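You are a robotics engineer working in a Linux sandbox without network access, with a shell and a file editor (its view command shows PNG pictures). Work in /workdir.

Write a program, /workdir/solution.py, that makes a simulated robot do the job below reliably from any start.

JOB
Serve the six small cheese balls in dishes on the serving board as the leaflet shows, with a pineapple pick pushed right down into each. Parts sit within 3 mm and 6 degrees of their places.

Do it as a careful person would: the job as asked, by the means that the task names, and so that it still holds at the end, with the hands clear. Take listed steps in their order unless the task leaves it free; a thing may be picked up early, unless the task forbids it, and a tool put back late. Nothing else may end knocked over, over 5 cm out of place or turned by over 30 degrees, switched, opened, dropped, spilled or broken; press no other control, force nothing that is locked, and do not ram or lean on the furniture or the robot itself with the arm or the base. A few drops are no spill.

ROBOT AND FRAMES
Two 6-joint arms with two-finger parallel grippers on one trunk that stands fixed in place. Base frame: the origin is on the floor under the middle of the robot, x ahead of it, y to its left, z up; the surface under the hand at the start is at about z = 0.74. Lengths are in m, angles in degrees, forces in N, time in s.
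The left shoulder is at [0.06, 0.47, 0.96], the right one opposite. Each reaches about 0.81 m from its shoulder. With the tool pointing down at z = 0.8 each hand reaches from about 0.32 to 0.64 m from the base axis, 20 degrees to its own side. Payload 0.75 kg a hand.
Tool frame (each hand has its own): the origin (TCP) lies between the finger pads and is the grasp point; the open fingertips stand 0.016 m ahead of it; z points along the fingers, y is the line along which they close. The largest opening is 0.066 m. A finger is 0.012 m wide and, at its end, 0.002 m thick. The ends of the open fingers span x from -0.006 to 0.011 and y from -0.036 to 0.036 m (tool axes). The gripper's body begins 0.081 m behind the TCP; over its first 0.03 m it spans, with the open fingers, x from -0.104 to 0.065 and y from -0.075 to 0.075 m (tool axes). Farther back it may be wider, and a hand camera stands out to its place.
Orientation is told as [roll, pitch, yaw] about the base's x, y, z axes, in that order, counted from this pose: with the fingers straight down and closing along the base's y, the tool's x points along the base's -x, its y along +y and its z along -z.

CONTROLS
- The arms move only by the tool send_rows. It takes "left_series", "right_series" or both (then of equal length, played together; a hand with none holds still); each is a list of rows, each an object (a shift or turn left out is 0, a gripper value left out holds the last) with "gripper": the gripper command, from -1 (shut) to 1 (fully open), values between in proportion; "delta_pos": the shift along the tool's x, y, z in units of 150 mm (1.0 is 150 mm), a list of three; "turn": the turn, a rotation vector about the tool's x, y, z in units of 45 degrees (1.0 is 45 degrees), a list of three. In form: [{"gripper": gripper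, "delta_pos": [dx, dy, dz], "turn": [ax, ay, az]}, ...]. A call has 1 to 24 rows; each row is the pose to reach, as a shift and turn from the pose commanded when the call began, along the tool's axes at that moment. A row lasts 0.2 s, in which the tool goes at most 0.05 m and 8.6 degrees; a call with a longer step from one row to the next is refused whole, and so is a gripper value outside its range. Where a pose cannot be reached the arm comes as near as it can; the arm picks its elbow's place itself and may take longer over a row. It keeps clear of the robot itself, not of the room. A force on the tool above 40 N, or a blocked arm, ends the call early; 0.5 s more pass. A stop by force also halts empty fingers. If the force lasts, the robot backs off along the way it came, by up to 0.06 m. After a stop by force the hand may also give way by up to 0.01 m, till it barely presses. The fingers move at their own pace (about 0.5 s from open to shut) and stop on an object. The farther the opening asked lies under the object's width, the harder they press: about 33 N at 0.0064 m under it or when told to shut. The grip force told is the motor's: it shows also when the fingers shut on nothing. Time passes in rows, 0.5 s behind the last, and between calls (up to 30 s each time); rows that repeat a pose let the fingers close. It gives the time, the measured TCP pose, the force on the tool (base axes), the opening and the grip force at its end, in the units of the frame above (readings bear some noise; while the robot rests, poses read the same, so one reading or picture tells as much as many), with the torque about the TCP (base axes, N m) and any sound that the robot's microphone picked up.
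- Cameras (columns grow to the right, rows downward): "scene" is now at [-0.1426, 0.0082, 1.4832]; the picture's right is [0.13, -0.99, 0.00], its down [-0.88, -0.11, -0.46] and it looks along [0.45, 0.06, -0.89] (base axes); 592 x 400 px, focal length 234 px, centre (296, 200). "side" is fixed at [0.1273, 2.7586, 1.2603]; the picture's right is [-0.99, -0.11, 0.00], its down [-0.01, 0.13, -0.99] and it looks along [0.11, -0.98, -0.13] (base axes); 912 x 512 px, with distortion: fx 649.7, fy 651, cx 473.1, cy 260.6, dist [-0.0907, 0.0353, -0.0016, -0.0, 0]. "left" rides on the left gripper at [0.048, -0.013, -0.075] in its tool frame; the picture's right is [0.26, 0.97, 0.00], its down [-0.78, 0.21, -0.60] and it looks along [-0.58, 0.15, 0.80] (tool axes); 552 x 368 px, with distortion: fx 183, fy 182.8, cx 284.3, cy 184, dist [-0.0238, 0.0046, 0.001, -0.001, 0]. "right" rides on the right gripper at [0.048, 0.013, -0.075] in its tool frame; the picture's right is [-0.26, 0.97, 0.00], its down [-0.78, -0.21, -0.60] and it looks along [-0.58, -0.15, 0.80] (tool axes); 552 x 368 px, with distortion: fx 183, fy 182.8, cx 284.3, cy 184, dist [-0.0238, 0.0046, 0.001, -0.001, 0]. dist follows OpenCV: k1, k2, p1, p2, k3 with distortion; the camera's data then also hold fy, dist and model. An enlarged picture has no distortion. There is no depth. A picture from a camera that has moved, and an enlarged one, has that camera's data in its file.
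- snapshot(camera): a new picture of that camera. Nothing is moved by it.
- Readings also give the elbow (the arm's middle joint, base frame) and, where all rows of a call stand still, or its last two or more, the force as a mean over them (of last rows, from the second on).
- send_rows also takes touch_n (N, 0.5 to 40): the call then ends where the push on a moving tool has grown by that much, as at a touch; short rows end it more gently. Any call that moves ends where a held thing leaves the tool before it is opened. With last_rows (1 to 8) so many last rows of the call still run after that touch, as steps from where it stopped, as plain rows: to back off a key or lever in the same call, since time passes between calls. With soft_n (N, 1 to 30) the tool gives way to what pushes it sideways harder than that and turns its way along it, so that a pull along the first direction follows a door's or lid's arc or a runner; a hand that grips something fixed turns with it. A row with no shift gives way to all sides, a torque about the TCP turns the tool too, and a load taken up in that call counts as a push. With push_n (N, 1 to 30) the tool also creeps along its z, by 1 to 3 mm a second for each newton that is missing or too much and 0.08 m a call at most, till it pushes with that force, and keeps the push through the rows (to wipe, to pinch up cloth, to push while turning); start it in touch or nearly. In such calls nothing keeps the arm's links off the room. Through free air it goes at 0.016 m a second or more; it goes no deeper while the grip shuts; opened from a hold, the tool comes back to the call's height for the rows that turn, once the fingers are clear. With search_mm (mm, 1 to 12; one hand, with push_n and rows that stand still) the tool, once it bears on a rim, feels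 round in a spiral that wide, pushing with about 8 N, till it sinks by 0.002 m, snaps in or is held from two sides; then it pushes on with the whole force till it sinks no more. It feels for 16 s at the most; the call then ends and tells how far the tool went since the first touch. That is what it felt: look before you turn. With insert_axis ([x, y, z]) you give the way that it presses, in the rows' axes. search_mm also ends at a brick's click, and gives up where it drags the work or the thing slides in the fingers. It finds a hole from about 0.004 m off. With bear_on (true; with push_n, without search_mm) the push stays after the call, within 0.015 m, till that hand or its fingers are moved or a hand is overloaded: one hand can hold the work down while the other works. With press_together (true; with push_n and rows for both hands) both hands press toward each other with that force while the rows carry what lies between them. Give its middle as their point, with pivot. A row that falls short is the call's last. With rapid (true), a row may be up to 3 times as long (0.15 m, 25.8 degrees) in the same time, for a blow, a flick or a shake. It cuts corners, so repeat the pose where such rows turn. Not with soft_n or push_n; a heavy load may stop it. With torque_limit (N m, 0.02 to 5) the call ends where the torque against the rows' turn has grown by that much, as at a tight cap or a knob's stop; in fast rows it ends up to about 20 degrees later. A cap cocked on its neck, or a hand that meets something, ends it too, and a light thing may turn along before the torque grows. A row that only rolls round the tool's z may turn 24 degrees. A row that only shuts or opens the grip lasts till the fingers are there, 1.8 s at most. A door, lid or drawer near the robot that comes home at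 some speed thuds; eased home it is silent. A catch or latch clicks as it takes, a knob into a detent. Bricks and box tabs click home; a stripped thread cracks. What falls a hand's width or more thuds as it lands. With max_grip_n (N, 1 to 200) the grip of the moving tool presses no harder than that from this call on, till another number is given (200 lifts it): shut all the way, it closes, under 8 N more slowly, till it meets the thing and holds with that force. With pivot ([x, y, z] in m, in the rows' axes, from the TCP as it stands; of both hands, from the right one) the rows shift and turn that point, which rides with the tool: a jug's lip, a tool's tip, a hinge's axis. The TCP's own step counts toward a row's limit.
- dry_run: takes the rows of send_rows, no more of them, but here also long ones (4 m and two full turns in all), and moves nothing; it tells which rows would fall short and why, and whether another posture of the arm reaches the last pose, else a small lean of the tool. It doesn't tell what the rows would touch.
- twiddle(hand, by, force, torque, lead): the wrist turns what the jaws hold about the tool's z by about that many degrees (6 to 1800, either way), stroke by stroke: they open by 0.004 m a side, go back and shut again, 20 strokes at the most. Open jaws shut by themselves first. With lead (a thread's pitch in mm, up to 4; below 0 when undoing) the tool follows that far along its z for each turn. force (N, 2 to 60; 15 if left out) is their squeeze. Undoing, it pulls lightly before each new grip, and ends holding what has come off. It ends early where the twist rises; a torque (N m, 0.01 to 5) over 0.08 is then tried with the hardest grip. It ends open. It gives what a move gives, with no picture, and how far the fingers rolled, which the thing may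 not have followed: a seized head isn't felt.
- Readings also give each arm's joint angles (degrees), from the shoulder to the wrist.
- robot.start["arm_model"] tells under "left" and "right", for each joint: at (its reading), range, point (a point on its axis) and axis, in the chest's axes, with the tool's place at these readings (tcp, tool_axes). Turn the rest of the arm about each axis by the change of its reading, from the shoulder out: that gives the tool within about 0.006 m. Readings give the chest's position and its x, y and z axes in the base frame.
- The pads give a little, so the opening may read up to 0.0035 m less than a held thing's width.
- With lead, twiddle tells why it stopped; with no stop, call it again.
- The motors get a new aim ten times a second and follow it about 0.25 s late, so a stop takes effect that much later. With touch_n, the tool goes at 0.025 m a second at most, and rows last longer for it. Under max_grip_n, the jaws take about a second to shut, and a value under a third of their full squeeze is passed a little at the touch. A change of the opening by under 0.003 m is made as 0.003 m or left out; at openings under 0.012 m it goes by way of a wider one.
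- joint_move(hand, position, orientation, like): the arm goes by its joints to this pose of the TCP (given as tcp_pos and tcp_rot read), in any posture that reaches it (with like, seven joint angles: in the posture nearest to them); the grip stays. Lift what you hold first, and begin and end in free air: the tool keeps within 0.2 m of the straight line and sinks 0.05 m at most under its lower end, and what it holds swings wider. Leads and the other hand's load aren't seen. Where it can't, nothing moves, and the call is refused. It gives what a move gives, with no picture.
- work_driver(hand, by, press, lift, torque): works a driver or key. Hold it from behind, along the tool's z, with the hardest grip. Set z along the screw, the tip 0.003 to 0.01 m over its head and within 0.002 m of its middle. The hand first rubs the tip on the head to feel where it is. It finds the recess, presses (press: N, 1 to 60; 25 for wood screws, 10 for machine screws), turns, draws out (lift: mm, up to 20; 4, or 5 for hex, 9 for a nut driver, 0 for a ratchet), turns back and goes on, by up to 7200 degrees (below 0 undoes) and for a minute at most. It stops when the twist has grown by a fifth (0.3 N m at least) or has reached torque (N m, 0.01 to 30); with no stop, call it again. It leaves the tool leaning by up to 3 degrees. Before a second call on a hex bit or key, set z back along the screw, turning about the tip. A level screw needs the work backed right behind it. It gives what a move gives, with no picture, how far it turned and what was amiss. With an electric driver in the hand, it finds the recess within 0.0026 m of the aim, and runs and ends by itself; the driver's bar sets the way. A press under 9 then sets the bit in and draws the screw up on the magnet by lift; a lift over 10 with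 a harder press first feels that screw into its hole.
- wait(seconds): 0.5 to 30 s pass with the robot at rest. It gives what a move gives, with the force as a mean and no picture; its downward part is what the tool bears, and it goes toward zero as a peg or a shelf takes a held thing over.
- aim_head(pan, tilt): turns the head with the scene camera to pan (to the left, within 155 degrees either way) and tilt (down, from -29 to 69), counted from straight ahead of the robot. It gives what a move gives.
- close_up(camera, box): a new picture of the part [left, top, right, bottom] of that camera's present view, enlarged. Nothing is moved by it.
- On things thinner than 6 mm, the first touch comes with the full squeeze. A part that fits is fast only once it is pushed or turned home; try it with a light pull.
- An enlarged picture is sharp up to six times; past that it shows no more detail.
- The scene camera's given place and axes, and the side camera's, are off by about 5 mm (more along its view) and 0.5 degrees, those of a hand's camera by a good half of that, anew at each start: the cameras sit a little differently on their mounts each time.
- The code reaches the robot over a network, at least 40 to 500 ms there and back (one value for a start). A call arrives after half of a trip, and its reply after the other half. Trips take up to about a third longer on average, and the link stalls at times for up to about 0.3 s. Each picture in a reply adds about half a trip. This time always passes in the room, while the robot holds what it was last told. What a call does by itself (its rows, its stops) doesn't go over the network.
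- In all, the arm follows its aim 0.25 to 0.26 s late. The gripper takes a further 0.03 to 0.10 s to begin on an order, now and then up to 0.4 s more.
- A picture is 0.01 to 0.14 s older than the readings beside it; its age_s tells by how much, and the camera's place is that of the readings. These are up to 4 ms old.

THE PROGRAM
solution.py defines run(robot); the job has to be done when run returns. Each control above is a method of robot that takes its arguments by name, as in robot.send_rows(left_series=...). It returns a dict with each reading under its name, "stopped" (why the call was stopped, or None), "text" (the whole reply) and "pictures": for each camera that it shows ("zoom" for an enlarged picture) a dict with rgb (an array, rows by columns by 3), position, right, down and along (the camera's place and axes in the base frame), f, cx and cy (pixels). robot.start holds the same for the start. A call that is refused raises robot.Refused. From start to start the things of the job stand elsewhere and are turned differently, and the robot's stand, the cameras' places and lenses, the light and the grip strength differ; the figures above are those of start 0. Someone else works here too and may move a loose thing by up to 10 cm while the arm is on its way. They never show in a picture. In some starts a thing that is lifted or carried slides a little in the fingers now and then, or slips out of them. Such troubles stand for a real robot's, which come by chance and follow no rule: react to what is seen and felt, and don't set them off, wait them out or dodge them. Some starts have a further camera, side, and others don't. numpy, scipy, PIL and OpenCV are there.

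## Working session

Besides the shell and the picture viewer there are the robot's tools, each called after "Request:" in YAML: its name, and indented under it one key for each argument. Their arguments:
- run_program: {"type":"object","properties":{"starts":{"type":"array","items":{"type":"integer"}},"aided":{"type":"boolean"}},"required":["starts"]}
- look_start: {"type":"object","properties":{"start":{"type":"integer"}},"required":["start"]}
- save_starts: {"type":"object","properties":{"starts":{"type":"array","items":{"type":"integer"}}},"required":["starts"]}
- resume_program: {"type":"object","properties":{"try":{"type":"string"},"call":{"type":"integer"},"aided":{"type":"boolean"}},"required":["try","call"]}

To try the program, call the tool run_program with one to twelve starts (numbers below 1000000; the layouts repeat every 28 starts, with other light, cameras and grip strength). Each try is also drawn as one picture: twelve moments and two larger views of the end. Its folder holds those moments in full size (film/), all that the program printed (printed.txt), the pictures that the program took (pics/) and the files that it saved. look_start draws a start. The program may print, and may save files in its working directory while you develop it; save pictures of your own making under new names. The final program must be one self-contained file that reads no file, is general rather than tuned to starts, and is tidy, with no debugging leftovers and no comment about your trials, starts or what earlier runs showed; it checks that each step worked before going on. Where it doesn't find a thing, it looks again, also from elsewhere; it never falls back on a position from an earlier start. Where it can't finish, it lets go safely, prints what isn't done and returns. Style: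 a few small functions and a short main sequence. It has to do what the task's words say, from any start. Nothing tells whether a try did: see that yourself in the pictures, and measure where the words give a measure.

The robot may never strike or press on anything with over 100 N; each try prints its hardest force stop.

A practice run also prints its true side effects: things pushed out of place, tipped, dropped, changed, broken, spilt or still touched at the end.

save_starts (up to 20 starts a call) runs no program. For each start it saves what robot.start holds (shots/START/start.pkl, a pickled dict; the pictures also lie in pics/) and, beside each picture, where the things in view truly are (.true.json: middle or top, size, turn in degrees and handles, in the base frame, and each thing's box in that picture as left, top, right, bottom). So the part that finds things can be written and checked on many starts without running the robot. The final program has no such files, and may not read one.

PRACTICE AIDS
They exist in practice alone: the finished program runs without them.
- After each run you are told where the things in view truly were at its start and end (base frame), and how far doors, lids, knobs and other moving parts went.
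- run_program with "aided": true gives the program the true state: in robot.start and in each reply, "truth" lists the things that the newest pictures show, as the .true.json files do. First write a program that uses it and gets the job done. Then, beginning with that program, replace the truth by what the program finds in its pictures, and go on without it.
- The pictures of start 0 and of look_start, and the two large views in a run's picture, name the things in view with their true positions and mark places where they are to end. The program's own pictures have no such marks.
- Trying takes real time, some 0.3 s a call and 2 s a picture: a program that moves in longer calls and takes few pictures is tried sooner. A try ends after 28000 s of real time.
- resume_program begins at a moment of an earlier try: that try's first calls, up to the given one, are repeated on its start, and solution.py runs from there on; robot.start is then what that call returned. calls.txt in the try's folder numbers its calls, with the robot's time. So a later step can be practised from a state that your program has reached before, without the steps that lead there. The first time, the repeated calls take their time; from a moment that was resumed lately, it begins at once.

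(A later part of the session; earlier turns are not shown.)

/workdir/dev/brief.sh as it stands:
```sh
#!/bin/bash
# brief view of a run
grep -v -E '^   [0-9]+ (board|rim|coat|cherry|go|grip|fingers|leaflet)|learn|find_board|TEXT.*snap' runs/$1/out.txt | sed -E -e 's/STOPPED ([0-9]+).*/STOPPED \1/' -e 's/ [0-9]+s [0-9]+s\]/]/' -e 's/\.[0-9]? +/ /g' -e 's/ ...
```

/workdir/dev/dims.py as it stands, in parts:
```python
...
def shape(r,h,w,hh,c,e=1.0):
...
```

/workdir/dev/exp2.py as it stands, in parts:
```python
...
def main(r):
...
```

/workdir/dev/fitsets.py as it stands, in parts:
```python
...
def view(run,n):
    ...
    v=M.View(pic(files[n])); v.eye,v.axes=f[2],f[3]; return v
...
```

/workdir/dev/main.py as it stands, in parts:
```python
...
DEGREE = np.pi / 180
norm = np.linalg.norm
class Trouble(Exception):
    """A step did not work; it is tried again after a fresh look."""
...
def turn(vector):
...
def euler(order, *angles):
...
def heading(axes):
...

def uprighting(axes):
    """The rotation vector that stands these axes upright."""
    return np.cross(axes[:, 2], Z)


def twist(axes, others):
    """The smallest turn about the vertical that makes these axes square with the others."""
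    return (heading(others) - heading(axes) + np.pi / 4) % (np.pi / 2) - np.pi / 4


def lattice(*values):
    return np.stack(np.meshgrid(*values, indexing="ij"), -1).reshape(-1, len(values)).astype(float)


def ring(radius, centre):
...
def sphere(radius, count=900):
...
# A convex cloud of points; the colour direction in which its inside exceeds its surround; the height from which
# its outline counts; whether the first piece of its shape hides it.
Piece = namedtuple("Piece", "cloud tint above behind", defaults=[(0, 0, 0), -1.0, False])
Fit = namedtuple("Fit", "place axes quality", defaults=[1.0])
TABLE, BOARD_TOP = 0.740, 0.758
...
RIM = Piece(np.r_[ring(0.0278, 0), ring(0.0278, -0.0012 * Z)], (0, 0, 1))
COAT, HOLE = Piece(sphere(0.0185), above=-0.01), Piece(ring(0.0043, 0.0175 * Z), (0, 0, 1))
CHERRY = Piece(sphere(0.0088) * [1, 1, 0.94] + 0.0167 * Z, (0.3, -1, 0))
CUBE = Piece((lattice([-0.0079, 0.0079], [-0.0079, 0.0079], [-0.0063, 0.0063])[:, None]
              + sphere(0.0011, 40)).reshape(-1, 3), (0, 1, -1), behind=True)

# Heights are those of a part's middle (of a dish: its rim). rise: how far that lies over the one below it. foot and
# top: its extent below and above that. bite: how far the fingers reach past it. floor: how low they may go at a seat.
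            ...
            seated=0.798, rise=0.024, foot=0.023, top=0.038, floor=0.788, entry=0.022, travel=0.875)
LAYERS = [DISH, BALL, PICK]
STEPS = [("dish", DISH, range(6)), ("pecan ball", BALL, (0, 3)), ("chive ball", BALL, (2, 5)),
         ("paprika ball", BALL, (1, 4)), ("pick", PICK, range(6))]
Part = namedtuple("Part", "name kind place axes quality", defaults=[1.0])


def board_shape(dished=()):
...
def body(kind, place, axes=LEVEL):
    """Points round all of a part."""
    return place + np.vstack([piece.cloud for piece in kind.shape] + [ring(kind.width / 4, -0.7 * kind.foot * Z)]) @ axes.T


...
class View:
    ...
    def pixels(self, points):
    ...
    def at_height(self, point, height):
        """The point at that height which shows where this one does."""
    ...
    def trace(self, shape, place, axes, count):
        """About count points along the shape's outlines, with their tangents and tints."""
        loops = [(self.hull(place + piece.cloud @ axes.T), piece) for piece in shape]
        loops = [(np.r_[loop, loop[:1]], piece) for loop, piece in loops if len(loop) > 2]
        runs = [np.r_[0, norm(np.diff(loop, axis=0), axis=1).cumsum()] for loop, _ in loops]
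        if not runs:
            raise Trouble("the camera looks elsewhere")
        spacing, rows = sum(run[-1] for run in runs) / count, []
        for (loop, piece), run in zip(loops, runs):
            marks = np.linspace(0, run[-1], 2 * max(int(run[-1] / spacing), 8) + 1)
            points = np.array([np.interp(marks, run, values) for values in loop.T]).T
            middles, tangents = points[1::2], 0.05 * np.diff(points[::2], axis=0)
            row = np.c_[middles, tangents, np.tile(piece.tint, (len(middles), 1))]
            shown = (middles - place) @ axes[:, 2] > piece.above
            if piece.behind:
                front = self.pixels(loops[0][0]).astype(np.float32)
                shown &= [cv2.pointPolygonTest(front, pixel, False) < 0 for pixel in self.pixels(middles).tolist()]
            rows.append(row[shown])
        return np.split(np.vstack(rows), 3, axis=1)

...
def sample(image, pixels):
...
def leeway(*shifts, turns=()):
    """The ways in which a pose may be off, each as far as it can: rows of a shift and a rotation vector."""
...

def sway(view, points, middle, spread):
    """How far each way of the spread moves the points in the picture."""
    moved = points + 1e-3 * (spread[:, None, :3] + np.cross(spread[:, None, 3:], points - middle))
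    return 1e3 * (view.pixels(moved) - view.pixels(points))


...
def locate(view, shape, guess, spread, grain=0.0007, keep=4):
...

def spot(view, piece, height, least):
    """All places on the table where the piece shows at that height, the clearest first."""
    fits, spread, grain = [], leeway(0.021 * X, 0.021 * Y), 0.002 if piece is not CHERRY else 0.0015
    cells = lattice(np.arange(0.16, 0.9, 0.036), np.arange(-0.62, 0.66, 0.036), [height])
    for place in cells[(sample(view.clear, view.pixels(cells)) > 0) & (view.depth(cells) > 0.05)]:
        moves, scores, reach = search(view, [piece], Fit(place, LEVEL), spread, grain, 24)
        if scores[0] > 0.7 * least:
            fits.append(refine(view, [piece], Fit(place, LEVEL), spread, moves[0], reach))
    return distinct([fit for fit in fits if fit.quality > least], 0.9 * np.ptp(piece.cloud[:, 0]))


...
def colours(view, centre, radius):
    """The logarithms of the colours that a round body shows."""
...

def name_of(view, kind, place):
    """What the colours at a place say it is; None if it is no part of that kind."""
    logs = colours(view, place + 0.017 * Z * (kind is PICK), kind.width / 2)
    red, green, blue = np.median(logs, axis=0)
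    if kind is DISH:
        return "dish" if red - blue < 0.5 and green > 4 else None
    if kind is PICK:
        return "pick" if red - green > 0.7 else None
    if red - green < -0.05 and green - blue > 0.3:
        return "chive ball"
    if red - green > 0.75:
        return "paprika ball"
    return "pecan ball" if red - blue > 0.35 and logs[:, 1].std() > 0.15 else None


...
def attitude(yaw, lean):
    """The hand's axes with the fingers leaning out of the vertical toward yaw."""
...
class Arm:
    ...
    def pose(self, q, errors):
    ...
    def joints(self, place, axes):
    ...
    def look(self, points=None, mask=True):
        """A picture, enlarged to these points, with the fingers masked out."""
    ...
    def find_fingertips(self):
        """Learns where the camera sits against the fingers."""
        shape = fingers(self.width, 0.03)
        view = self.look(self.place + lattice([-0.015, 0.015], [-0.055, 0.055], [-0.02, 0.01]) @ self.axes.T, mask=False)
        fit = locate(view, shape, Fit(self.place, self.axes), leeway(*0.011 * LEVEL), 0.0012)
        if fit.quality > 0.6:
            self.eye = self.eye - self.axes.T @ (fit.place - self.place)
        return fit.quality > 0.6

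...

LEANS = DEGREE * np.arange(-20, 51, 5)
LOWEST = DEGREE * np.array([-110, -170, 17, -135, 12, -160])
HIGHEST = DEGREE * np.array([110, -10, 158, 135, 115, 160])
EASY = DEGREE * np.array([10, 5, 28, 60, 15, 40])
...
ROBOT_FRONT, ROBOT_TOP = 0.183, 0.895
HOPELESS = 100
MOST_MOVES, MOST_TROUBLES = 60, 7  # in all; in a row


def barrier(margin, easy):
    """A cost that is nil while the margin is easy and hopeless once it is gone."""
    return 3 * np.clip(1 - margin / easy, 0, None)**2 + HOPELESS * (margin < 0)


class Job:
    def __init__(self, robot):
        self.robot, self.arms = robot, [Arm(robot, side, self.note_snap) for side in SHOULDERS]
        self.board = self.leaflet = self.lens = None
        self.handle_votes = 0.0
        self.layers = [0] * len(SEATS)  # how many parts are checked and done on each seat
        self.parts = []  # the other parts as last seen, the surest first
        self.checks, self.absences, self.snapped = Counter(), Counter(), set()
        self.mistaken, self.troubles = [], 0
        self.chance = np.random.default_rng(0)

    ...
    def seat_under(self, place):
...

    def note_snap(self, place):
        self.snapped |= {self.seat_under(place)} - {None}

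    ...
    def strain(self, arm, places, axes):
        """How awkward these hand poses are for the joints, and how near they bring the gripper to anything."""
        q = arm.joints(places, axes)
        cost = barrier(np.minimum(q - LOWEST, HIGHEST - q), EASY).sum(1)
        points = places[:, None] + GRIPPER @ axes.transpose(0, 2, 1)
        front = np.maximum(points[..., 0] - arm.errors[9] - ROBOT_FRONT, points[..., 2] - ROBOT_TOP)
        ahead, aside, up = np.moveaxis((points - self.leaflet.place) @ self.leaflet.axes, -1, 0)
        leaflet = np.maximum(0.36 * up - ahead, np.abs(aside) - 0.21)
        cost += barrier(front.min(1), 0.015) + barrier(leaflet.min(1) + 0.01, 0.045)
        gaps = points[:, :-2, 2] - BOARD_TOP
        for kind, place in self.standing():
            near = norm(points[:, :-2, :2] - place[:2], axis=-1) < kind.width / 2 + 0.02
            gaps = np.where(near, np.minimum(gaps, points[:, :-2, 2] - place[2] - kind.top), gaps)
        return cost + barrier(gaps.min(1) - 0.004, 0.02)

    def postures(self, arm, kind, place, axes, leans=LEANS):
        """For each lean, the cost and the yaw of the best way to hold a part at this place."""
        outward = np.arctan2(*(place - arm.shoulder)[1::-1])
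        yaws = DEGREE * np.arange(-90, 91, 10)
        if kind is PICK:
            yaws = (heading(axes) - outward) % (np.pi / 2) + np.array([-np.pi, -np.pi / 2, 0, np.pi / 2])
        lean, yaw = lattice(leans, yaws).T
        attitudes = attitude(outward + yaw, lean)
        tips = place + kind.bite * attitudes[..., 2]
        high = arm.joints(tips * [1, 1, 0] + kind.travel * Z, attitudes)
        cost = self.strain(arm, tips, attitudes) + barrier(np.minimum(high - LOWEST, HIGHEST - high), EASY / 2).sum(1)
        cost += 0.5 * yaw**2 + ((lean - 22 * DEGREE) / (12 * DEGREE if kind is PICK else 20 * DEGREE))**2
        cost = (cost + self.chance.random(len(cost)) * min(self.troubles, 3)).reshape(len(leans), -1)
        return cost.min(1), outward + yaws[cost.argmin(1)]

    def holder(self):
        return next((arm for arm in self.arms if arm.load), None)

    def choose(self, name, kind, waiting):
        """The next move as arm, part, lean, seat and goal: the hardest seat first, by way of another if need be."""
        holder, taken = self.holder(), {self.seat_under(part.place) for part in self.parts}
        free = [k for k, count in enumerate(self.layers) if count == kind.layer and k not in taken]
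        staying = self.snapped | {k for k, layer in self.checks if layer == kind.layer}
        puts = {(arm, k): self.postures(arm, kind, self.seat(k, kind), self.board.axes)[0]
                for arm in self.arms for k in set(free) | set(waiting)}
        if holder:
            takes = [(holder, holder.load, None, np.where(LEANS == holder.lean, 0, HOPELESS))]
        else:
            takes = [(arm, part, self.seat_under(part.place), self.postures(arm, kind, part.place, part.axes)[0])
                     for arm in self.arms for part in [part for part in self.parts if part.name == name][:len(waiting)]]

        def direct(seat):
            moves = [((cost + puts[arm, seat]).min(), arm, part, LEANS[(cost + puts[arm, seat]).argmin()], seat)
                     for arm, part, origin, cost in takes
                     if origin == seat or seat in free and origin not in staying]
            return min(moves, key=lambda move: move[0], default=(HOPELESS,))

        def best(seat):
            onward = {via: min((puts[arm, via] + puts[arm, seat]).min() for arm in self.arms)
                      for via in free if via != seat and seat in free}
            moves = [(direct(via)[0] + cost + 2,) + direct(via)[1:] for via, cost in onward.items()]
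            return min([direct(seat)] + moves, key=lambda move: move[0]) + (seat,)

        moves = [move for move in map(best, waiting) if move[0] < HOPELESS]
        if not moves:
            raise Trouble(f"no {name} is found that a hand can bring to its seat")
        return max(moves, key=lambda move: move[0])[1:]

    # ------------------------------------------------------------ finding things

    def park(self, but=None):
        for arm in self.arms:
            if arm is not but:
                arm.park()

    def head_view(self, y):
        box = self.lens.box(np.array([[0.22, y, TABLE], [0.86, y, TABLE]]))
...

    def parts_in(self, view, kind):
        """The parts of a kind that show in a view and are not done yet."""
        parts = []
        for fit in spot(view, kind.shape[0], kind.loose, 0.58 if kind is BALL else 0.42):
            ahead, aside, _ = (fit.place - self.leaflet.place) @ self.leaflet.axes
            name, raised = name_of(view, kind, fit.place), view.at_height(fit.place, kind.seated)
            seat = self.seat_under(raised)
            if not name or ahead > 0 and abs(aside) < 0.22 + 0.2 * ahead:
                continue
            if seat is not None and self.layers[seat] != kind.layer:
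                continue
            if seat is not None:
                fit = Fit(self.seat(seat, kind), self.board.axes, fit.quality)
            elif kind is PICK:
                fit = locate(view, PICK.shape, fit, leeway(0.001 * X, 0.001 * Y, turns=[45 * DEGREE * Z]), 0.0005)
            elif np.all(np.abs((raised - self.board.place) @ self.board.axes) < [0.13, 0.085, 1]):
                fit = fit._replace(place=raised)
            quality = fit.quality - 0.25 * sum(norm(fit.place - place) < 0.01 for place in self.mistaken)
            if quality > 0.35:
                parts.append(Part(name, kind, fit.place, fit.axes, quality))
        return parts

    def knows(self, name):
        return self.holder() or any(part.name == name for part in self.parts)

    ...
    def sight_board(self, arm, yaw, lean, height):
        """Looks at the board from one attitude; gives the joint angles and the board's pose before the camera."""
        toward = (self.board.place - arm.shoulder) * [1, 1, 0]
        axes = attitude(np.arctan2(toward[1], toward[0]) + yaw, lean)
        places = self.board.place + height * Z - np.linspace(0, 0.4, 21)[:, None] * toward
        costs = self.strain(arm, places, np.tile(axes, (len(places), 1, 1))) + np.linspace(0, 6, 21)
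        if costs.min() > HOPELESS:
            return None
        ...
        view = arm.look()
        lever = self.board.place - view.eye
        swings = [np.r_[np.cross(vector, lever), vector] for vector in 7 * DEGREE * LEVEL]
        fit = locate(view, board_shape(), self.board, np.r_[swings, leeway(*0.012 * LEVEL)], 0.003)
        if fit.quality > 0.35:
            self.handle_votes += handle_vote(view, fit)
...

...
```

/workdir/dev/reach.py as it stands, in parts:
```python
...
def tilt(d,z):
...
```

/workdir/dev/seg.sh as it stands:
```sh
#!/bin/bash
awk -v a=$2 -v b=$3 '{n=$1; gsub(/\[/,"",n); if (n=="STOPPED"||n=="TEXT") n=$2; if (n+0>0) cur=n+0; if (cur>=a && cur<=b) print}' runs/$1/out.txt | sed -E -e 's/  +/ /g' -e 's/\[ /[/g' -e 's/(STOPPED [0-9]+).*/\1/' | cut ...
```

View /workdir/pics/m.png

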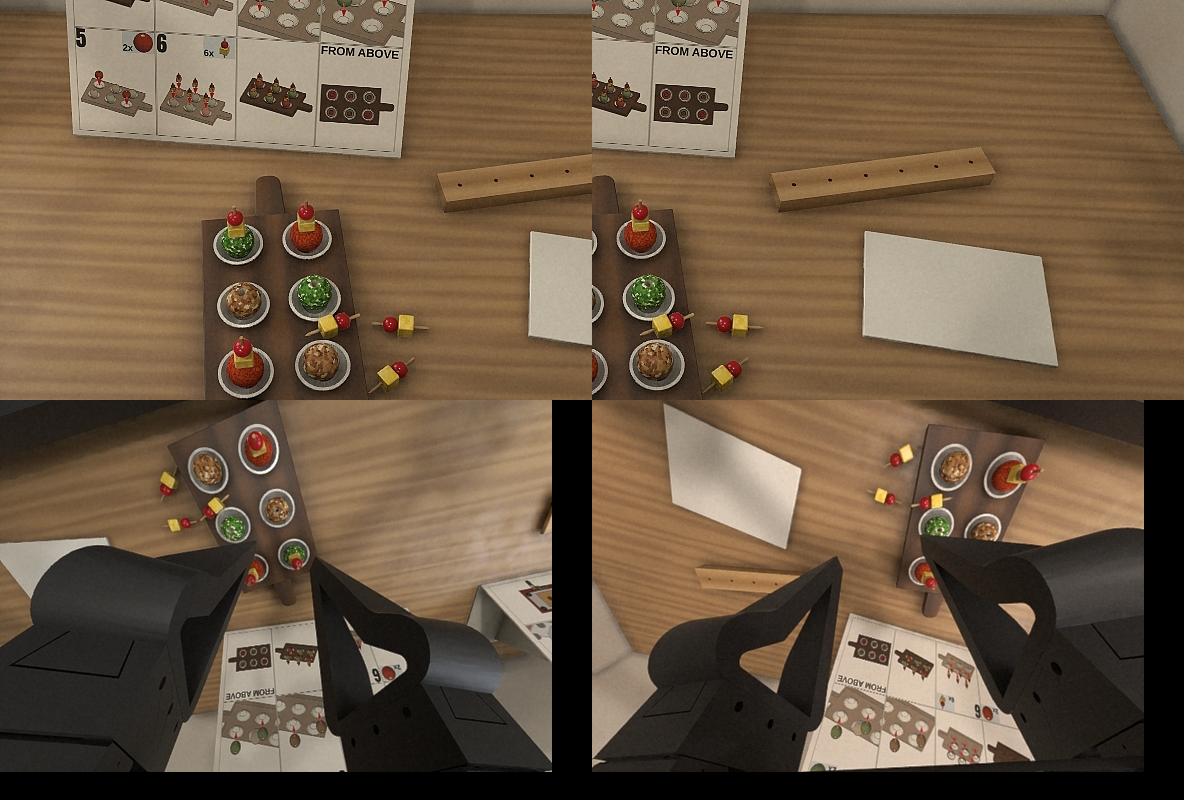

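```bash
cd /workdir; cp dev/main.py dev/main_v3.py; dev/brief.sh 020_start7 | head -30; dev/seg.sh 020_start7 95 215 | grep -v -E 'learn|fingers' | head -90
```

```text
* [52] survey dish(262,279,758,0) dish(309,175,758,0) dish(437,250,758,0) dish(435,354,758,0) dish(518,130,758,0) dish(217,174,758,0)
[52] left dish [518 130 758 ] lean 20 seat 0 goal 0 [72] m 0.17
[72] left dish [437 250 758 ] lean 25 seat 5 goal 5 [94] m 0.06
[94] left dish [435 354 758 ] lean 20 seat 1 goal 1 [113] m 0.08
[113] left dish [309 175 758 ] lean 20 seat 2 goal 2 [134] m 1.87
[134] left dish [263 279 758 ] lean 20 seat 3 goal 3 [156] m 0.06
[156] left dish [217 174 758 ] lean 45 seat 4 goal 4 [178] m 1.06
[178] left dish [335 -3 769 ] lean 20 seat 2 goal 2 [201] m 0.49
[201] left dish [335 -81 769 ] lean 20 seat 4 goal 4 [227] m 0.70
* [234] survey papri(251,-340,761,0) pecan(278,-277,761,0) papri(225,-403,761,0) pecan(291,-431,761,0) chive(343,-305,761,0) chive(317,-368,761,0)
[234] right pecan ball [ 278 -277 761 ] lean 25 seat 0 goal 0 [262] m 0.75
[262] right pecan ball [ 291 -431 761 ] lean 20 seat 3 goal 3 [286] m 0.47
[286] right pecan ball [335 74 774 ] lean 20 seat 0 goal 0 [303] m 0.39
[303] right chive ball [ 344 -305 761 ] lean 20 seat 2 goal 2 [341] m 0.36
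[341] right chive ball [ 317 -368 761 ] lean 20 seat 5 goal 5 [374] m 0.55
[374] right paprika ball [ 251 -340 761 ] lean 35 seat 1 goal 1 [397] m 0.26
[397] right paprika ball [ 225 -403 761 ] lean -15 seat 4 goal 4
*    STOPPED 413
* paprika ball: stopped in row 18 (right hand): the held thing left the tool; the commanded pose is now the measured one
* [428] survey pecan(328,660,761,0) papri(184,-167,761,0) pecan(423,566,761,0)
* paprika ball: no paprika ball is found that a hand can bring to its seat
* [441] survey pecan(327,658,761,0) papri(183,-166,761,0)
* paprika ball: no paprika ball is found that a hand can bring to its seat
* [454] survey pecan(328,659,761,0) papri(177,-162,761,0)
* paprika ball: no paprika ball is found that a hand can bring to its seat
* [467] survey pecan(425,572,761,0) pecan(328,660,761,0) papri(184,-167,761,0)
* paprika ball: no paprika ball is found that a hand can bring to its seat
* [480] survey papri(184,-168,761,0) pecan(367,-168,761,0)
* paprika ball: no paprika ball is found that a hand can bring to its seat
* [493] survey pecan(327,659,761,0) papri(184,-168,761,0) pecan(367,-168,761,0)
 97 grip 66.0 -> 66.1 at [438.2 352.8 809.7] q [-7. -62. 108. -32. 33. 73.]
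 98 rim q0.99 d[2.4 2. -0.9] turn[0. 0. 0.] | true [446. 362. 758.] err [-8.1 -5.6 -0.9] tilt 0 yaw 150.0
 98 rim q0.99 d[0. 0. -0.] turn[-0.3 0.2 0. ] | true [446. 362. 758.] err [-8. -5.6 -1. ] tilt 0 yaw 150.0
 101 go x2 miss [0.4 0.5 -0.3]
 102 grip 1.0 -> 54.3 at [440.6 354. 748.7] q [-7. -53. 109. -41. 24. 84.]
 106 board q0.72 d[0.3 -0. 0.1] turn[-0.1 0.1 -0.2] | true [380. 0. 758.] err [-6.3 -5. 0.1] tilt 0 yaw -90.0
 107 rim q0.86 d[-0.1 0.4 0.5] turn[-0.5 -0.3 -0. ] | true [417. 78. 813.] err [-6.5 -4.7 0.1] tilt 1 yaw 159.0
 108 go x1 miss [0.1 -0.2 0.9]
 109 go x1 miss [-0.5 0.8 -0.3]
 110 grip 66.0 -> 66.1 at [414. 70.1 761.4] q [-46. -41. 81. -5. 29. 4.]
 112 board q0.81 d[0.1 0.5 0. ] turn[-0.1 0.1 0.2] | true [380. 0. 758.] err [-6.3 -4.5 0. ] tilt 0 yaw -90.0
 113 rim q0.99 d[0. 0.4 -0.3] turn[-0.3 -0. 0. ] | true [417. 79. 769.] err [-5.8 -4.9 -0.5] tilt 0 yaw 159.0
[113 260s 307s] check misfit 0.08 [1, 1, 0, 0, 0, 1]
[113 260s 307s] choose left dish [309.1 175.2 758. ] lean 20 seat 2 goal 2
 115 grip 66.0 -> 66.1 at [309.2 172.1 809.8] q [-38. -63. 109. -34. 37. 86.]
 116 rim q0.99 d[-0.9 0.6 -0.5] turn[0. 0. 0.] | true [316. 181. 758.] err [-7.8 -5.2 -0.5] tilt 0 yaw -139.0
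 116 rim q0.99 d[-0. 0.1 0.1] turn[0.3 -0.1 -0. ] | true [316. 181. 758.] err [-7.8 -5.2 -0.4] tilt 0 yaw -139.0
 118 go x1 miss [0.7 -0.8 0.1]
 119 grip 1.0 -> 53.2 at [308. 171.2 749.4] q [-38. -53. 111. -43. 27. 97.]
 123 board q0.76 d[-0.7 0.9 0.2] turn[-0.1 0.1 -0.2] | true [380. 0. 758.] err [-6.9 -3.6 0.2] tilt 0 yaw -90.0
 124 rim q0.70 d[0. -0.3 0.6] turn[-0.6 -0. -0. ] | true [341. 3. 813.] err [-6.5 -5.4 -0.5] tilt 1 yaw -99.0
 126 go x2 miss [-0.1 -0.2 0.6]
 130 go x4 miss [0.5 -0.7 1.3]
 131 grip 66.0 -> 66.1 at [337.5 -7.8 762.5] q [-57. -38. 76. -5. 32. 4.]
 133 board q0.80 d[0. -0.2 0.2] turn[-0.1 0.1 0. ] | true [380. 0. 758.] err [-6.9 -3.8 0.2] tilt 0 yaw -90.0
 134 rim q0.99 d[-0.9 -0.4 2.3] turn[11.3 0. 0. ] | true [340. 3. 772.] err [-5.8 -7.4 -0.3] tilt 12 yaw -100.0
[134 300s 359s] check misfit 1.87 [1, 1, 0, 0, 0, 1]
[134 300s 359s] choose left dish [263. 279.5 758. ] lean 20 seat 3 goal 3
 136 grip 66.0 -> 66.1 at [262.7 276.3 808.7] q [-27. -77. 132. -40. 31. 98.]
 137 rim q0.98 d[-1.1 1.3 -0.6] turn[0. 0. 0.] | true [271. 287. 758.] err [-9.1 -6.2 -0.6] tilt 0 yaw 164.0
 137 rim q0.99 d[0. 0.1 0.2] turn[0.4 0.1 -0. ] | true [271. 287. 758.] err [-9.1 -6.1 -0.4] tilt 0 yaw 164.0
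 140 go x2 miss [1. -0.2 0.6]
 141 grip 1.0 -> 52.8 at [262.4 278.1 749.6] q [-27. -64. 133. -62. 21. 122.]
 145 board q0.63 d[0.7 -0.2 0.5] turn[-0.1 0.1 0.3] | true [380. 0. 758.] err [-6.3 -4. 0.5] tilt 0 yaw -90.0
 147 rim q0.74 d[0.2 -0.3 0.4] turn[-0.3 -0. -0. ] | true [417. 1. 811.] err [-5.7 -5.1 0.3] tilt 1 yaw -157.0
 148 go x1 miss [0.2 -0. -0.3]
 152 go x4 miss [-0.9 -0.7 0.6]
 153 grip 66.0 -> 65.7 at [414.1 -4.8 762.7] q [-51. -32. 62. -5. 40. 4.]
 155 board q0.75 d[-0.7 -0. 0.4] turn[0. -0. 0.1] | true [380. 0. 758.] err [-7. -4. 0.4] tilt 0 yaw -90.0
 156 rim q0.99 d[0. -0.3 -0.9] turn[-0.2 -0. 0. ] | true [417. 1. 769.] err [-5.9 -4.9 -0.5] tilt 0 yaw -158.0
[156 343s 419s] check misfit 0.06 [1, 1, 0, 1, 0, 1]
[156 343s 419s] choose left dish [217.6 174.8 758. ] lean 45 seat 4 goal 4
 159 grip 66.0 -> 65.7 at [214.8 170.5 812. ] q [-34. -56. 111. -54. 62. 144.]
 160 rim q0.99 d[-3.3 0.4 0.5] turn[0. 0. 0.] | true [225. 182. 758.] err [-10.7 -6.7 0.5] tilt 0 yaw -64.0
 160 rim q0.99 d[0.4 0.2 0.5] turn[0.9 -0.5 -0. ] | true [225. 182. 758.] err [-10.3 -6.5 1. ] tilt 0 yaw -64.0
 162 go x1 miss [-0.5 0.5 -1.1]
 163 grip 1.0 -> 52.8 at [210.4 171.5 752.3] q [-34. -46. 111. -58. 55. 153.]
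 167 board q0.73 d[0.1 0.4 0.6] turn[-0.1 0.1 -0.1] | true [380. 0. 758.] err [-6.9 -3.6 0.6] tilt 0 yaw -90.0
 168 rim q0.85 d[0. -1.8 0.7] turn[1. -0. 0.] | true [343. -76. 810.] err [-6.5 -7.6 1.3] tilt 1 yaw -16.0
 172 go x4 miss [0.2 -0.5 0.7]
 174 go x2 miss [0.1 -0.7 1.4]
 175 grip 66.0 -> 65.7 at [335.5 -86.7 764.9] q [-53. -30. 71. -71. 29. 97.]
 177 board q0.66 d[-0.3 -0.1 0.4] turn[-0.1 0.1 -0. ] | true [380. 0. 758.] err [-7.1 -3.7 0.4] tilt 0 yaw -90.0
 178 rim q0.42 d[3.7 -1.2 -0.9] turn[6.3 0.7 -0. ] | true [343. -73. 773.] err [-3.7 -10.2 -4.3] tilt 12 yaw -16.0
[178 387s 473s] check misfit 1.06 [1, 1, 0, 1, 0, 1]
[178 387s 473s] choose left dish [335.1 -3.8 769. ] lean 20 seat 2 goal 2
 180 grip 66.0 -> 65.7 at [336.1 -5.2 820.5] q [-57. -45. 75. -5. 40. 4.]
 181 rim q0.48 d[0.6 -1.6 0.3] turn[0. 0. 0.] | true [340. 3. 772.] err [-4.3 -8.4 -2.7] tilt 12 yaw -100.0
 181 rim q0.99 d[-1.4 1.2 2.4] turn[11.2 -0.3 0. ] | true [340. 3. 772.] err [-5.8 -7.2 -0.3] tilt 12 yaw -100.0
 183 go x1 miss [0.6 0.5 0.1]
 184 grip 1.0 -> 53.2 at [335.3 -6.6 764.1] q [-57. -39. 76. -5. 33. 4.]
 187 board q0.76 d[0.4 0.3 0.3] turn[-0.1 0.1 -0.2] | true [380. 0. 758.] err [-6.7 -3.4 0.3] tilt 0 yaw -90.0
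 188 rim q0.32 d[0.3 -1.6 -1.5] turn[7.2 3.3 0. ] | true [342. 3. 811.] err [-5.4 -8.7 -2.8] tilt 12 yaw -101.0
 190 rim q0.41 d[0.3 -0.9 -1. ] turn[0.8 0.2 -0. ] | true [342. 5. 810.] err [-5.8 -8.7 -3. ] tilt 6 yaw -100.0
 195 go x5 miss [-0.1 0.2 -0.3]
 197 go x2 miss [-0.2 -1. 0.4]
 198 grip 66.0 -> 66.1 at [336.8 -4.6 765.8] q [-57. -42. 85. -8. 19. 8.]
 200 board q0.73 d[-0.3 0. 0.4] turn[-0.1 0. -0.3] | true [380. 0. 758.] err [-7. -3.4 0.4] tilt 0 yaw -90.0
 201 rim q0.36 d[1.4 1.4 -1.5] turn[3. 0.2 -0. ] | true [341. 6. 773.] err [-4.6 -7.9 -5.1] tilt 13 yaw -101.0
[201 426s 524s] check misfit 0.49 [1, 1, 1, 1, 0, 1]
[201 426s 524s] choose left dish [335.9 -81.9 769. ] lean 20 seat 4 goal 4
 203 grip 66.0 -> 66.1 at [338.1 -85.4 821.3] q [-61. -32. 50. -4. 51. 3.]
 204 rim q0.49 d[2.5 -1.1 -1.2] turn[0. 0. 0.] | true [343. -73. 773.] err [-4.6 -10. -5.2] tilt 12 yaw -16.0
 204 rim q0.99 d[-1. 2.1 3.7] turn[11.7 -0.3 -0. ] | true [343. -73. 773.] err [-5.6 -7.9 -1.6] tilt 12 yaw -16.0
 207 go x2 miss [0.5 -0.4 0.6]
 208 grip 1.0 -> 52.8 at [339.2 -84.5 764.9] q [-61. -27. 52. -4. 44. 2.]
 211 board q0.58 d[0.2 -0.1 0. ] turn[-0.1 0.1 0.4] | true [380. 0. 758.] err [-6.8 -3.5 0. ] tilt 0 yaw -90.0
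 213 rim q0.48 d[1.5 -3. -3.3] turn[7.9 2.7 0.1] | true [342. -74. 813.] err [-4.3 -10.4 -4.5] tilt 13 yaw -16.0
 215 rim q0.65 d[1.7 -1.2 2.4] turn[6. -0.6 -0.1] | true [340. -71. 813.] err [-2.7 -11.5 -1.3] tilt 5 yaw -17.0
```

```bash
cd /workdir; python3 - <<'E'
import re
p='dev/main.py'; s=open(p).read()
def rep(a,b,n=1):
    global s
    assert s.count(a)==n,(s.count(a),a)
    s=s.replace(a,b)
def between(a,b,new):
    global s
    i=s.index(a); j=s.index(b,i); s=s[:i]+new+s[j:]

# ---- geometry
between('def uprighting(axes):','def twist(','''def tilt(axes):
    return np.arccos(np.clip(axes[2, 2], -1, 1))


def tipping(up, most=np.pi):
    """The shortest turn that takes the vertical toward this direction, by at most that angle."""
    hinge = np.cross(Z, up)
    sine = norm(hinge, axis=-1, keepdims=True)
    return turn(hinge / (sine + 1e-12) * np.minimum(np.arctan2(sine, up[..., 2:]), most))


''')
rep('''    """The smallest turn about the vertical that makes these axes square with the others."""
    return (heading(others) - heading(axes) + np.pi / 4) % (np.pi / 2) - np.pi / 4
''','''    """The smallest turn about the vertical that makes these axes square with the others."""
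    return (heading(others) - heading(axes) + np.pi / 4) % (np.pi / 2) - np.pi / 4


def upright(axes):
    return tipping(axes[:, 2]).T @ axes
''')

# ---- things
rep('''# its outline counts; whether the first piece of its shape hides it.''','''# its outline counts; whether the pieces before it in its shape hide it.''')
rep('''CHERRY = Piece(sphere(0.0088) * [1, 1, 0.94] + 0.0167 * Z, (0.3, -1, 0))
''','''CHERRY_UP = 0.0167
CHERRY = Piece(sphere(0.0088) * [1, 1, 0.94] + CHERRY_UP * Z, (0.3, -1, 0))
''')
between('# Heights are those of','LAYERS = [','''# Heights are those of a part's middle (of a dish: its rim; of a pick: its cube). rise: how far that lies over the one
# below it. foot and top: its extent below and above that. bite: how far the fingers reach past it. entry: a height
# over the seat at which the part is still free. travel: the fingertips' height on the way.
Kind = namedtuple("Kind", "layer shape width opening release squeeze bite loose seated rise foot top entry travel")
DISH = Kind(0, [RIM], width=0.055, opening=0.066, release=0.066, squeeze=8, bite=0.009,
            loose=0.758, seated=0.769, rise=0.011, foot=0.018, top=0.0, entry=0.012, travel=0.805)
BALL = Kind(1, [COAT, HOLE], width=0.037, opening=0.048, release=0.041, squeeze=4, bite=0.003,
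            loose=0.761, seated=0.774, rise=0.005, foot=0.015, top=0.018, entry=0.008, travel=0.825)
PICK = Kind(2, [CHERRY, CUBE], width=0.018, opening=0.034, release=0.034, squeeze=15, bite=0.003,
            loose=0.768, seated=0.798, rise=0.024, foot=0.023, top=0.038, entry=0.022, travel=0.875)
SPIKED = PICK._replace(shape=PICK.shape + [Piece(COAT.cloud - PICK.rise * Z, above=COAT.above - PICK.rise, behind=True)],
                       rise=BALL.rise + PICK.rise)  # a ball with its pick pushed home
''')
rep('''Part = namedtuple("Part", "name kind place axes quality", defaults=[1.0])
''','''Part = namedtuple("Part", "name kind place axes quality", defaults=[1.0])
FALLEN = 18 * DEGREE  # the tilt from which a part no longer stands
''')
rep('''    return place + np.vstack([piece.cloud for piece in kind.shape] + [ring(kind.width / 4, -0.7 * kind.foot * Z)]) @ axes.T
''','''    base = ring(kind.width / 4, -0.7 * kind.foot * Z)
    return place + np.vstack([piece.cloud for piece in kind.shape] + [base]) @ axes.T
''')

# ---- seeing
rep('''        for (loop, piece), run in zip(loops, runs):
''','''        for index, ((loop, piece), run) in enumerate(zip(loops, runs)):
''')
rep('''            if piece.behind:
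                front = self.pixels(loops[0][0]).astype(np.float32)
''','''            for front in [self.pixels(loop).astype(np.float32) for loop, _ in loops[:index * piece.behind]]:
''')
rep('''def sway(view''','''def swings(lever, vectors):
    """The leeway of turning about a point from which the lever leads to the pose."""
    return np.array([np.r_[np.cross(vector, lever), vector] for vector in vectors])


def sway(view''')
rep('''def spot(view''','''def locate_turned(view, shape, guess, shifts, turns):
    """Takes a turn against the guess for real only if it fits clearly better."""
    plain = locate(view, shape, guess, leeway(*shifts))
    turned = locate(view, shape, plain, leeway(*np.multiply(shifts, 0.7), turns=turns), 0.001)
    return turned if turned.quality > plain.quality + 0.03 else plain


def lying_pick(view, cherry, depth, sag):
    """The likeliest pose of a fallen pick whose cherry shows at that place, give or take a depth and a slope."""
    fits = []
    for axes in euler("ZY", np.arange(0, 360, 30) * DEGREE, np.pi / 2):
        lever, ray = -CHERRY_UP * axes[:, 2], (cherry - view.eye) / norm(cherry - view.eye)
        spread = np.r_[leeway(0.001 * X, 0.001 * Y, depth * ray),
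                       swings(lever, [20 * DEGREE * Z, sag * axes[:, 1], sag * axes[:, 2]])]
        fits.append(locate(view, PICK.shape, Fit(cherry + lever, axes), spread, 0.0012, 1))
    return max(fits, key=lambda fit: fit.quality)


def ball_axes(view, ball):
    """How a ball lies, by its grey hole; one that shows none is taken to face away."""
    toward = (view.eye - ball.place) / norm(view.eye - ball.place)
    top = sample(view.clear, view.pixels(ball.place + HOLE.cloud))
    ups = np.array([up for up in sphere(1, 4000) if up @ toward > 0.35])
    disc = np.r_[HOLE.cloud[::3] * [0.7, 0.7, 1], HOLE.cloud[::6] * [0.3, 0.3, 1]]
    logs = np.log(sample(view.rgb, view.pixels(ball.place + disc @ tipping(ups).transpose(0, 2, 1))) + 20)
    grey = np.sort(logs[..., 2] - logs[..., :2].max(-1))[:, :len(disc) // 2].mean(1)
    grey += 0.12 * (ups[:, 2] > np.cos(FALLEN)) - np.median(grey)
    if grey.max() > 0.36 and top.min() > 0:
        return LEVEL if ups[grey.argmax(), 2] > np.cos(FALLEN) else tipping(ups[grey.argmax()], 80 * DEGREE)
    return ball.axes if tilt(ball.axes) > FALLEN or top.min() == 0 else tipping(-toward, 80 * DEGREE)


def spot(view''')
rep('''def name_of(view, kind, place):
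    """What the colours at a place say it is; None if it is no part of that kind."""
    logs = colours(view, place + 0.017 * Z * (kind is PICK), kind.width / 2)
''','''def name_of(view, kind, fit):
    """What the colours at a pose say it is; None if it is no part of that kind."""
    logs = colours(view, fit.place + (kind is PICK) * CHERRY_UP * fit.axes[:, 2], kind.width / 2)
''')
rep('''        view = self.look(self.place + lattice([-0.015, 0.015], [-0.055, 0.055], [-0.02, 0.01]) @ self.axes.T, mask=False)
        fit = locate(view, shape, Fit(self.place, self.axes), leeway(*0.011 * LEVEL), 0.0012)
''','''        around = self.place + lattice([-0.015, 0.015], [-0.055, 0.055], [-0.02, 0.01]) @ self.axes.T
        fit = locate(self.look(around, mask=False), shape, Fit(self.place, self.axes), leeway(*0.011 * LEVEL), 0.0012)
''')
rep('''        lever = self.board.place - view.eye
        swings = [np.r_[np.cross(vector, lever), vector] for vector in 7 * DEGREE * LEVEL]
        fit = locate(view, board_shape(), self.board, np.r_[swings, leeway(*0.012 * LEVEL)], 0.003)
''','''        spread = np.r_[swings(self.board.place - view.eye, 7 * DEGREE * LEVEL), leeway(*0.012 * LEVEL)]
        fit = locate(view, board_shape(), self.board, spread, 0.003)
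''')

# ---- planning
rep('LEANS = DEGREE * np.arange(-20, 51, 5)','LEANS = DEGREE * np.arange(-50, 56, 5)')
rep('MOST_MOVES, MOST_TROUBLES = 60, 7','MOST_MOVES, MOST_TROUBLES = 90, 8')
rep('''        self.mistaken, self.troubles = [], 0
''','''        self.mistaken, self.troubles, self.goal = [], 0, None
''')
rep('''    def note_snap(self''','''    def on_board(self, place):
        return np.all(np.abs((place - self.board.place) @ self.board.axes) < [0.13, 0.085, 1])

    def note_snap(self''')
rep('''        front = np.maximum(points[..., 0] - arm.errors[9] - ROBOT_FRONT, points[..., 2] - ROBOT_TOP)
''','''        front = np.maximum(points[:, :-2, 0] - arm.errors[9] - ROBOT_FRONT, points[:, :-2, 2] - ROBOT_TOP)
''')
between('    def postures(self','    def holder(self','''    def postures(self, arm, kind, place, axes, leans=LEANS):
        """For each lean that it has once the part is upright, the cost and the axes of the best hand to hold it."""
        outward, fallen = np.arctan2(*(place - arm.shoulder)[1::-1]), tilt(axes) > FALLEN
        yaws = DEGREE * (np.arange(-180, 180, 10) if fallen else np.arange(-90, 91, 10))
        if kind is PICK:
            yaws = (heading(upright(axes)) - outward) % (np.pi / 2) + np.array([-np.pi, -np.pi / 2, 0, np.pi / 2])
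        lean, yaw = lattice(leans, yaws).T
        hands = tipping(axes[:, 2], np.pi * fallen) @ attitude(outward + yaw, lean)
        tips = place + kind.bite * hands[..., 2]
        high = arm.joints(tips * [1, 1, 0] + kind.travel * Z, hands)
        cost = self.strain(arm, tips, hands) + barrier(np.minimum(high - LOWEST, HIGHEST - high), EASY / 2).sum(1)
        cost += barrier(0.3 - np.abs(hands[:, 2, 1]), 0.3) + 0.5 * yaw**2
        cost += ((lean - 22 * DEGREE) / (12 * DEGREE if kind is PICK else 20 * DEGREE))**2
        cost = (cost + self.chance.random(len(cost)) * min(self.troubles, 3)).reshape(len(leans), -1)
        return cost.min(1), hands.reshape(*cost.shape, 3, 3)[np.arange(len(leans)), cost.argmin(1)]

''')
between('    def choose(self','    # ------------------------------------------------------------ finding things','''    def moves(self, kind, parts, waiting):
        """For each waiting seat that can be served, the best move: straight there or by way of another seat."""
        holder, taken = self.holder(), {self.seat_under(part.place) for part in self.parts}
        free = [k for k, count in enumerate(self.layers) if count == kind.layer and k not in taken]
        staying = self.snapped | {k for k, layer in self.checks if layer == kind.layer}
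        puts = {(arm, k): self.postures(arm, kind, self.seat(k, kind), self.board.axes)[0]
                for arm in self.arms for k in set(free) | set(waiting)}
        if holder:
            takes = [(holder, holder.load, None, np.where(LEANS == holder.lean, 0, HOPELESS))]
        else:
            takes = [(arm, part, self.seat_under(part.place), self.postures(arm, kind, part.place, part.axes)[0])
                     for arm in self.arms for part in parts]

        def options(goal):
            detours = {via: 2 + min((puts[arm, via] + puts[arm, goal]).min() for arm in self.arms)
                       for via in free if goal in free}
            for seat, further in {**detours, goal: 0}.items():
                for arm, part, origin, cost in takes:
                    if origin == seat or seat in free and origin not in staying:
                        costs = cost + puts[arm, seat] + further
                        yield Move(costs.min(), arm, part, LEANS[costs.argmin()], seat, goal)

        best = [min(options(goal), key=lambda move: move.cost, default=None) for goal in waiting]
        return sorted((move for move in best if move and move.cost < HOPELESS), key=lambda move: move.cost)

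    def choose(self, name, kind, waiting):
        """A fallen part goes first, to its easiest seat; then the seat that was begun, or else the hardest one."""
        parts = [part for part in self.parts if part.name == name][:len(waiting)]
        fallen = [part for part in parts if tilt(part.axes) > FALLEN]
        moves = fallen and self.moves(kind, fallen, waiting)[:1] or self.moves(kind, parts, waiting)
        if not moves:
            raise Trouble(f"no {name} is found that a hand can bring to its seat")
        return next((move for move in moves if move.goal == self.goal), moves[-1])

''')
rep('''def barrier(margin''','''Move = namedtuple("Move", "cost arm part lean seat goal")


def barrier(margin''')
rep('''# in all; in a row


Move''','''# in all; in a row
Move''')

# ---- finding
between('    def parts_in(self','    def knows(self','''    def poses(self, view, kind, fit):
        """The poses that a part which shows like that may have: on a seat, on the board, or where it is kept."""
        raised = view.at_height(fit.place, kind.seated)
        seat = self.seat_under(raised)
        if kind is not PICK:
            return [fit._replace(place=raised) if self.on_board(raised) else fit]
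        cherry = view.at_height(fit.place + CHERRY_UP * Z, BOARD_TOP + PICK.width / 2)
        cherry = cherry if self.on_board(cherry) else view.at_height(cherry, TABLE + PICK.width / 2)
        lying = lying_pick(view, cherry, 0.001, DEGREE)
        standing = locate(view, PICK.shape, fit if seat is None else Fit(raised, LEVEL),
                          leeway(0.001 * X, 0.001 * Y, turns=[45 * DEGREE * Z]), 0.0005)
        return [standing, lying._replace(quality=lying.quality - 0.08)]

    def parts_in(self, view, kind):
        """The parts of a kind that show in a view and are not done yet."""
        def credit(fit):
            return fit.quality - 0.25 * sum(norm(fit.place - place) < 0.01 for place in self.mistaken)

        for seen in spot(view, kind.shape[0], kind.loose, 0.58 if kind is BALL else 0.42):
            ahead, aside, _ = (seen.place - self.leaflet.place) @ self.leaflet.axes
            name, seat = name_of(view, kind, seen), self.seat_under(view.at_height(seen.place, kind.seated))
            printed = ahead > 0 and abs(aside) < 0.22 + 0.2 * ahead
            if name and not printed and (seat is None or self.layers[seat] == kind.layer):
                fit = max(self.poses(view, kind, seen), key=credit)
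                if credit(fit) > 0.35:
                    yield Part(name, kind, fit.place, fit.axes, credit(fit))

''')
open(p,'w').write(s)
E
```

```text
(no output)
```

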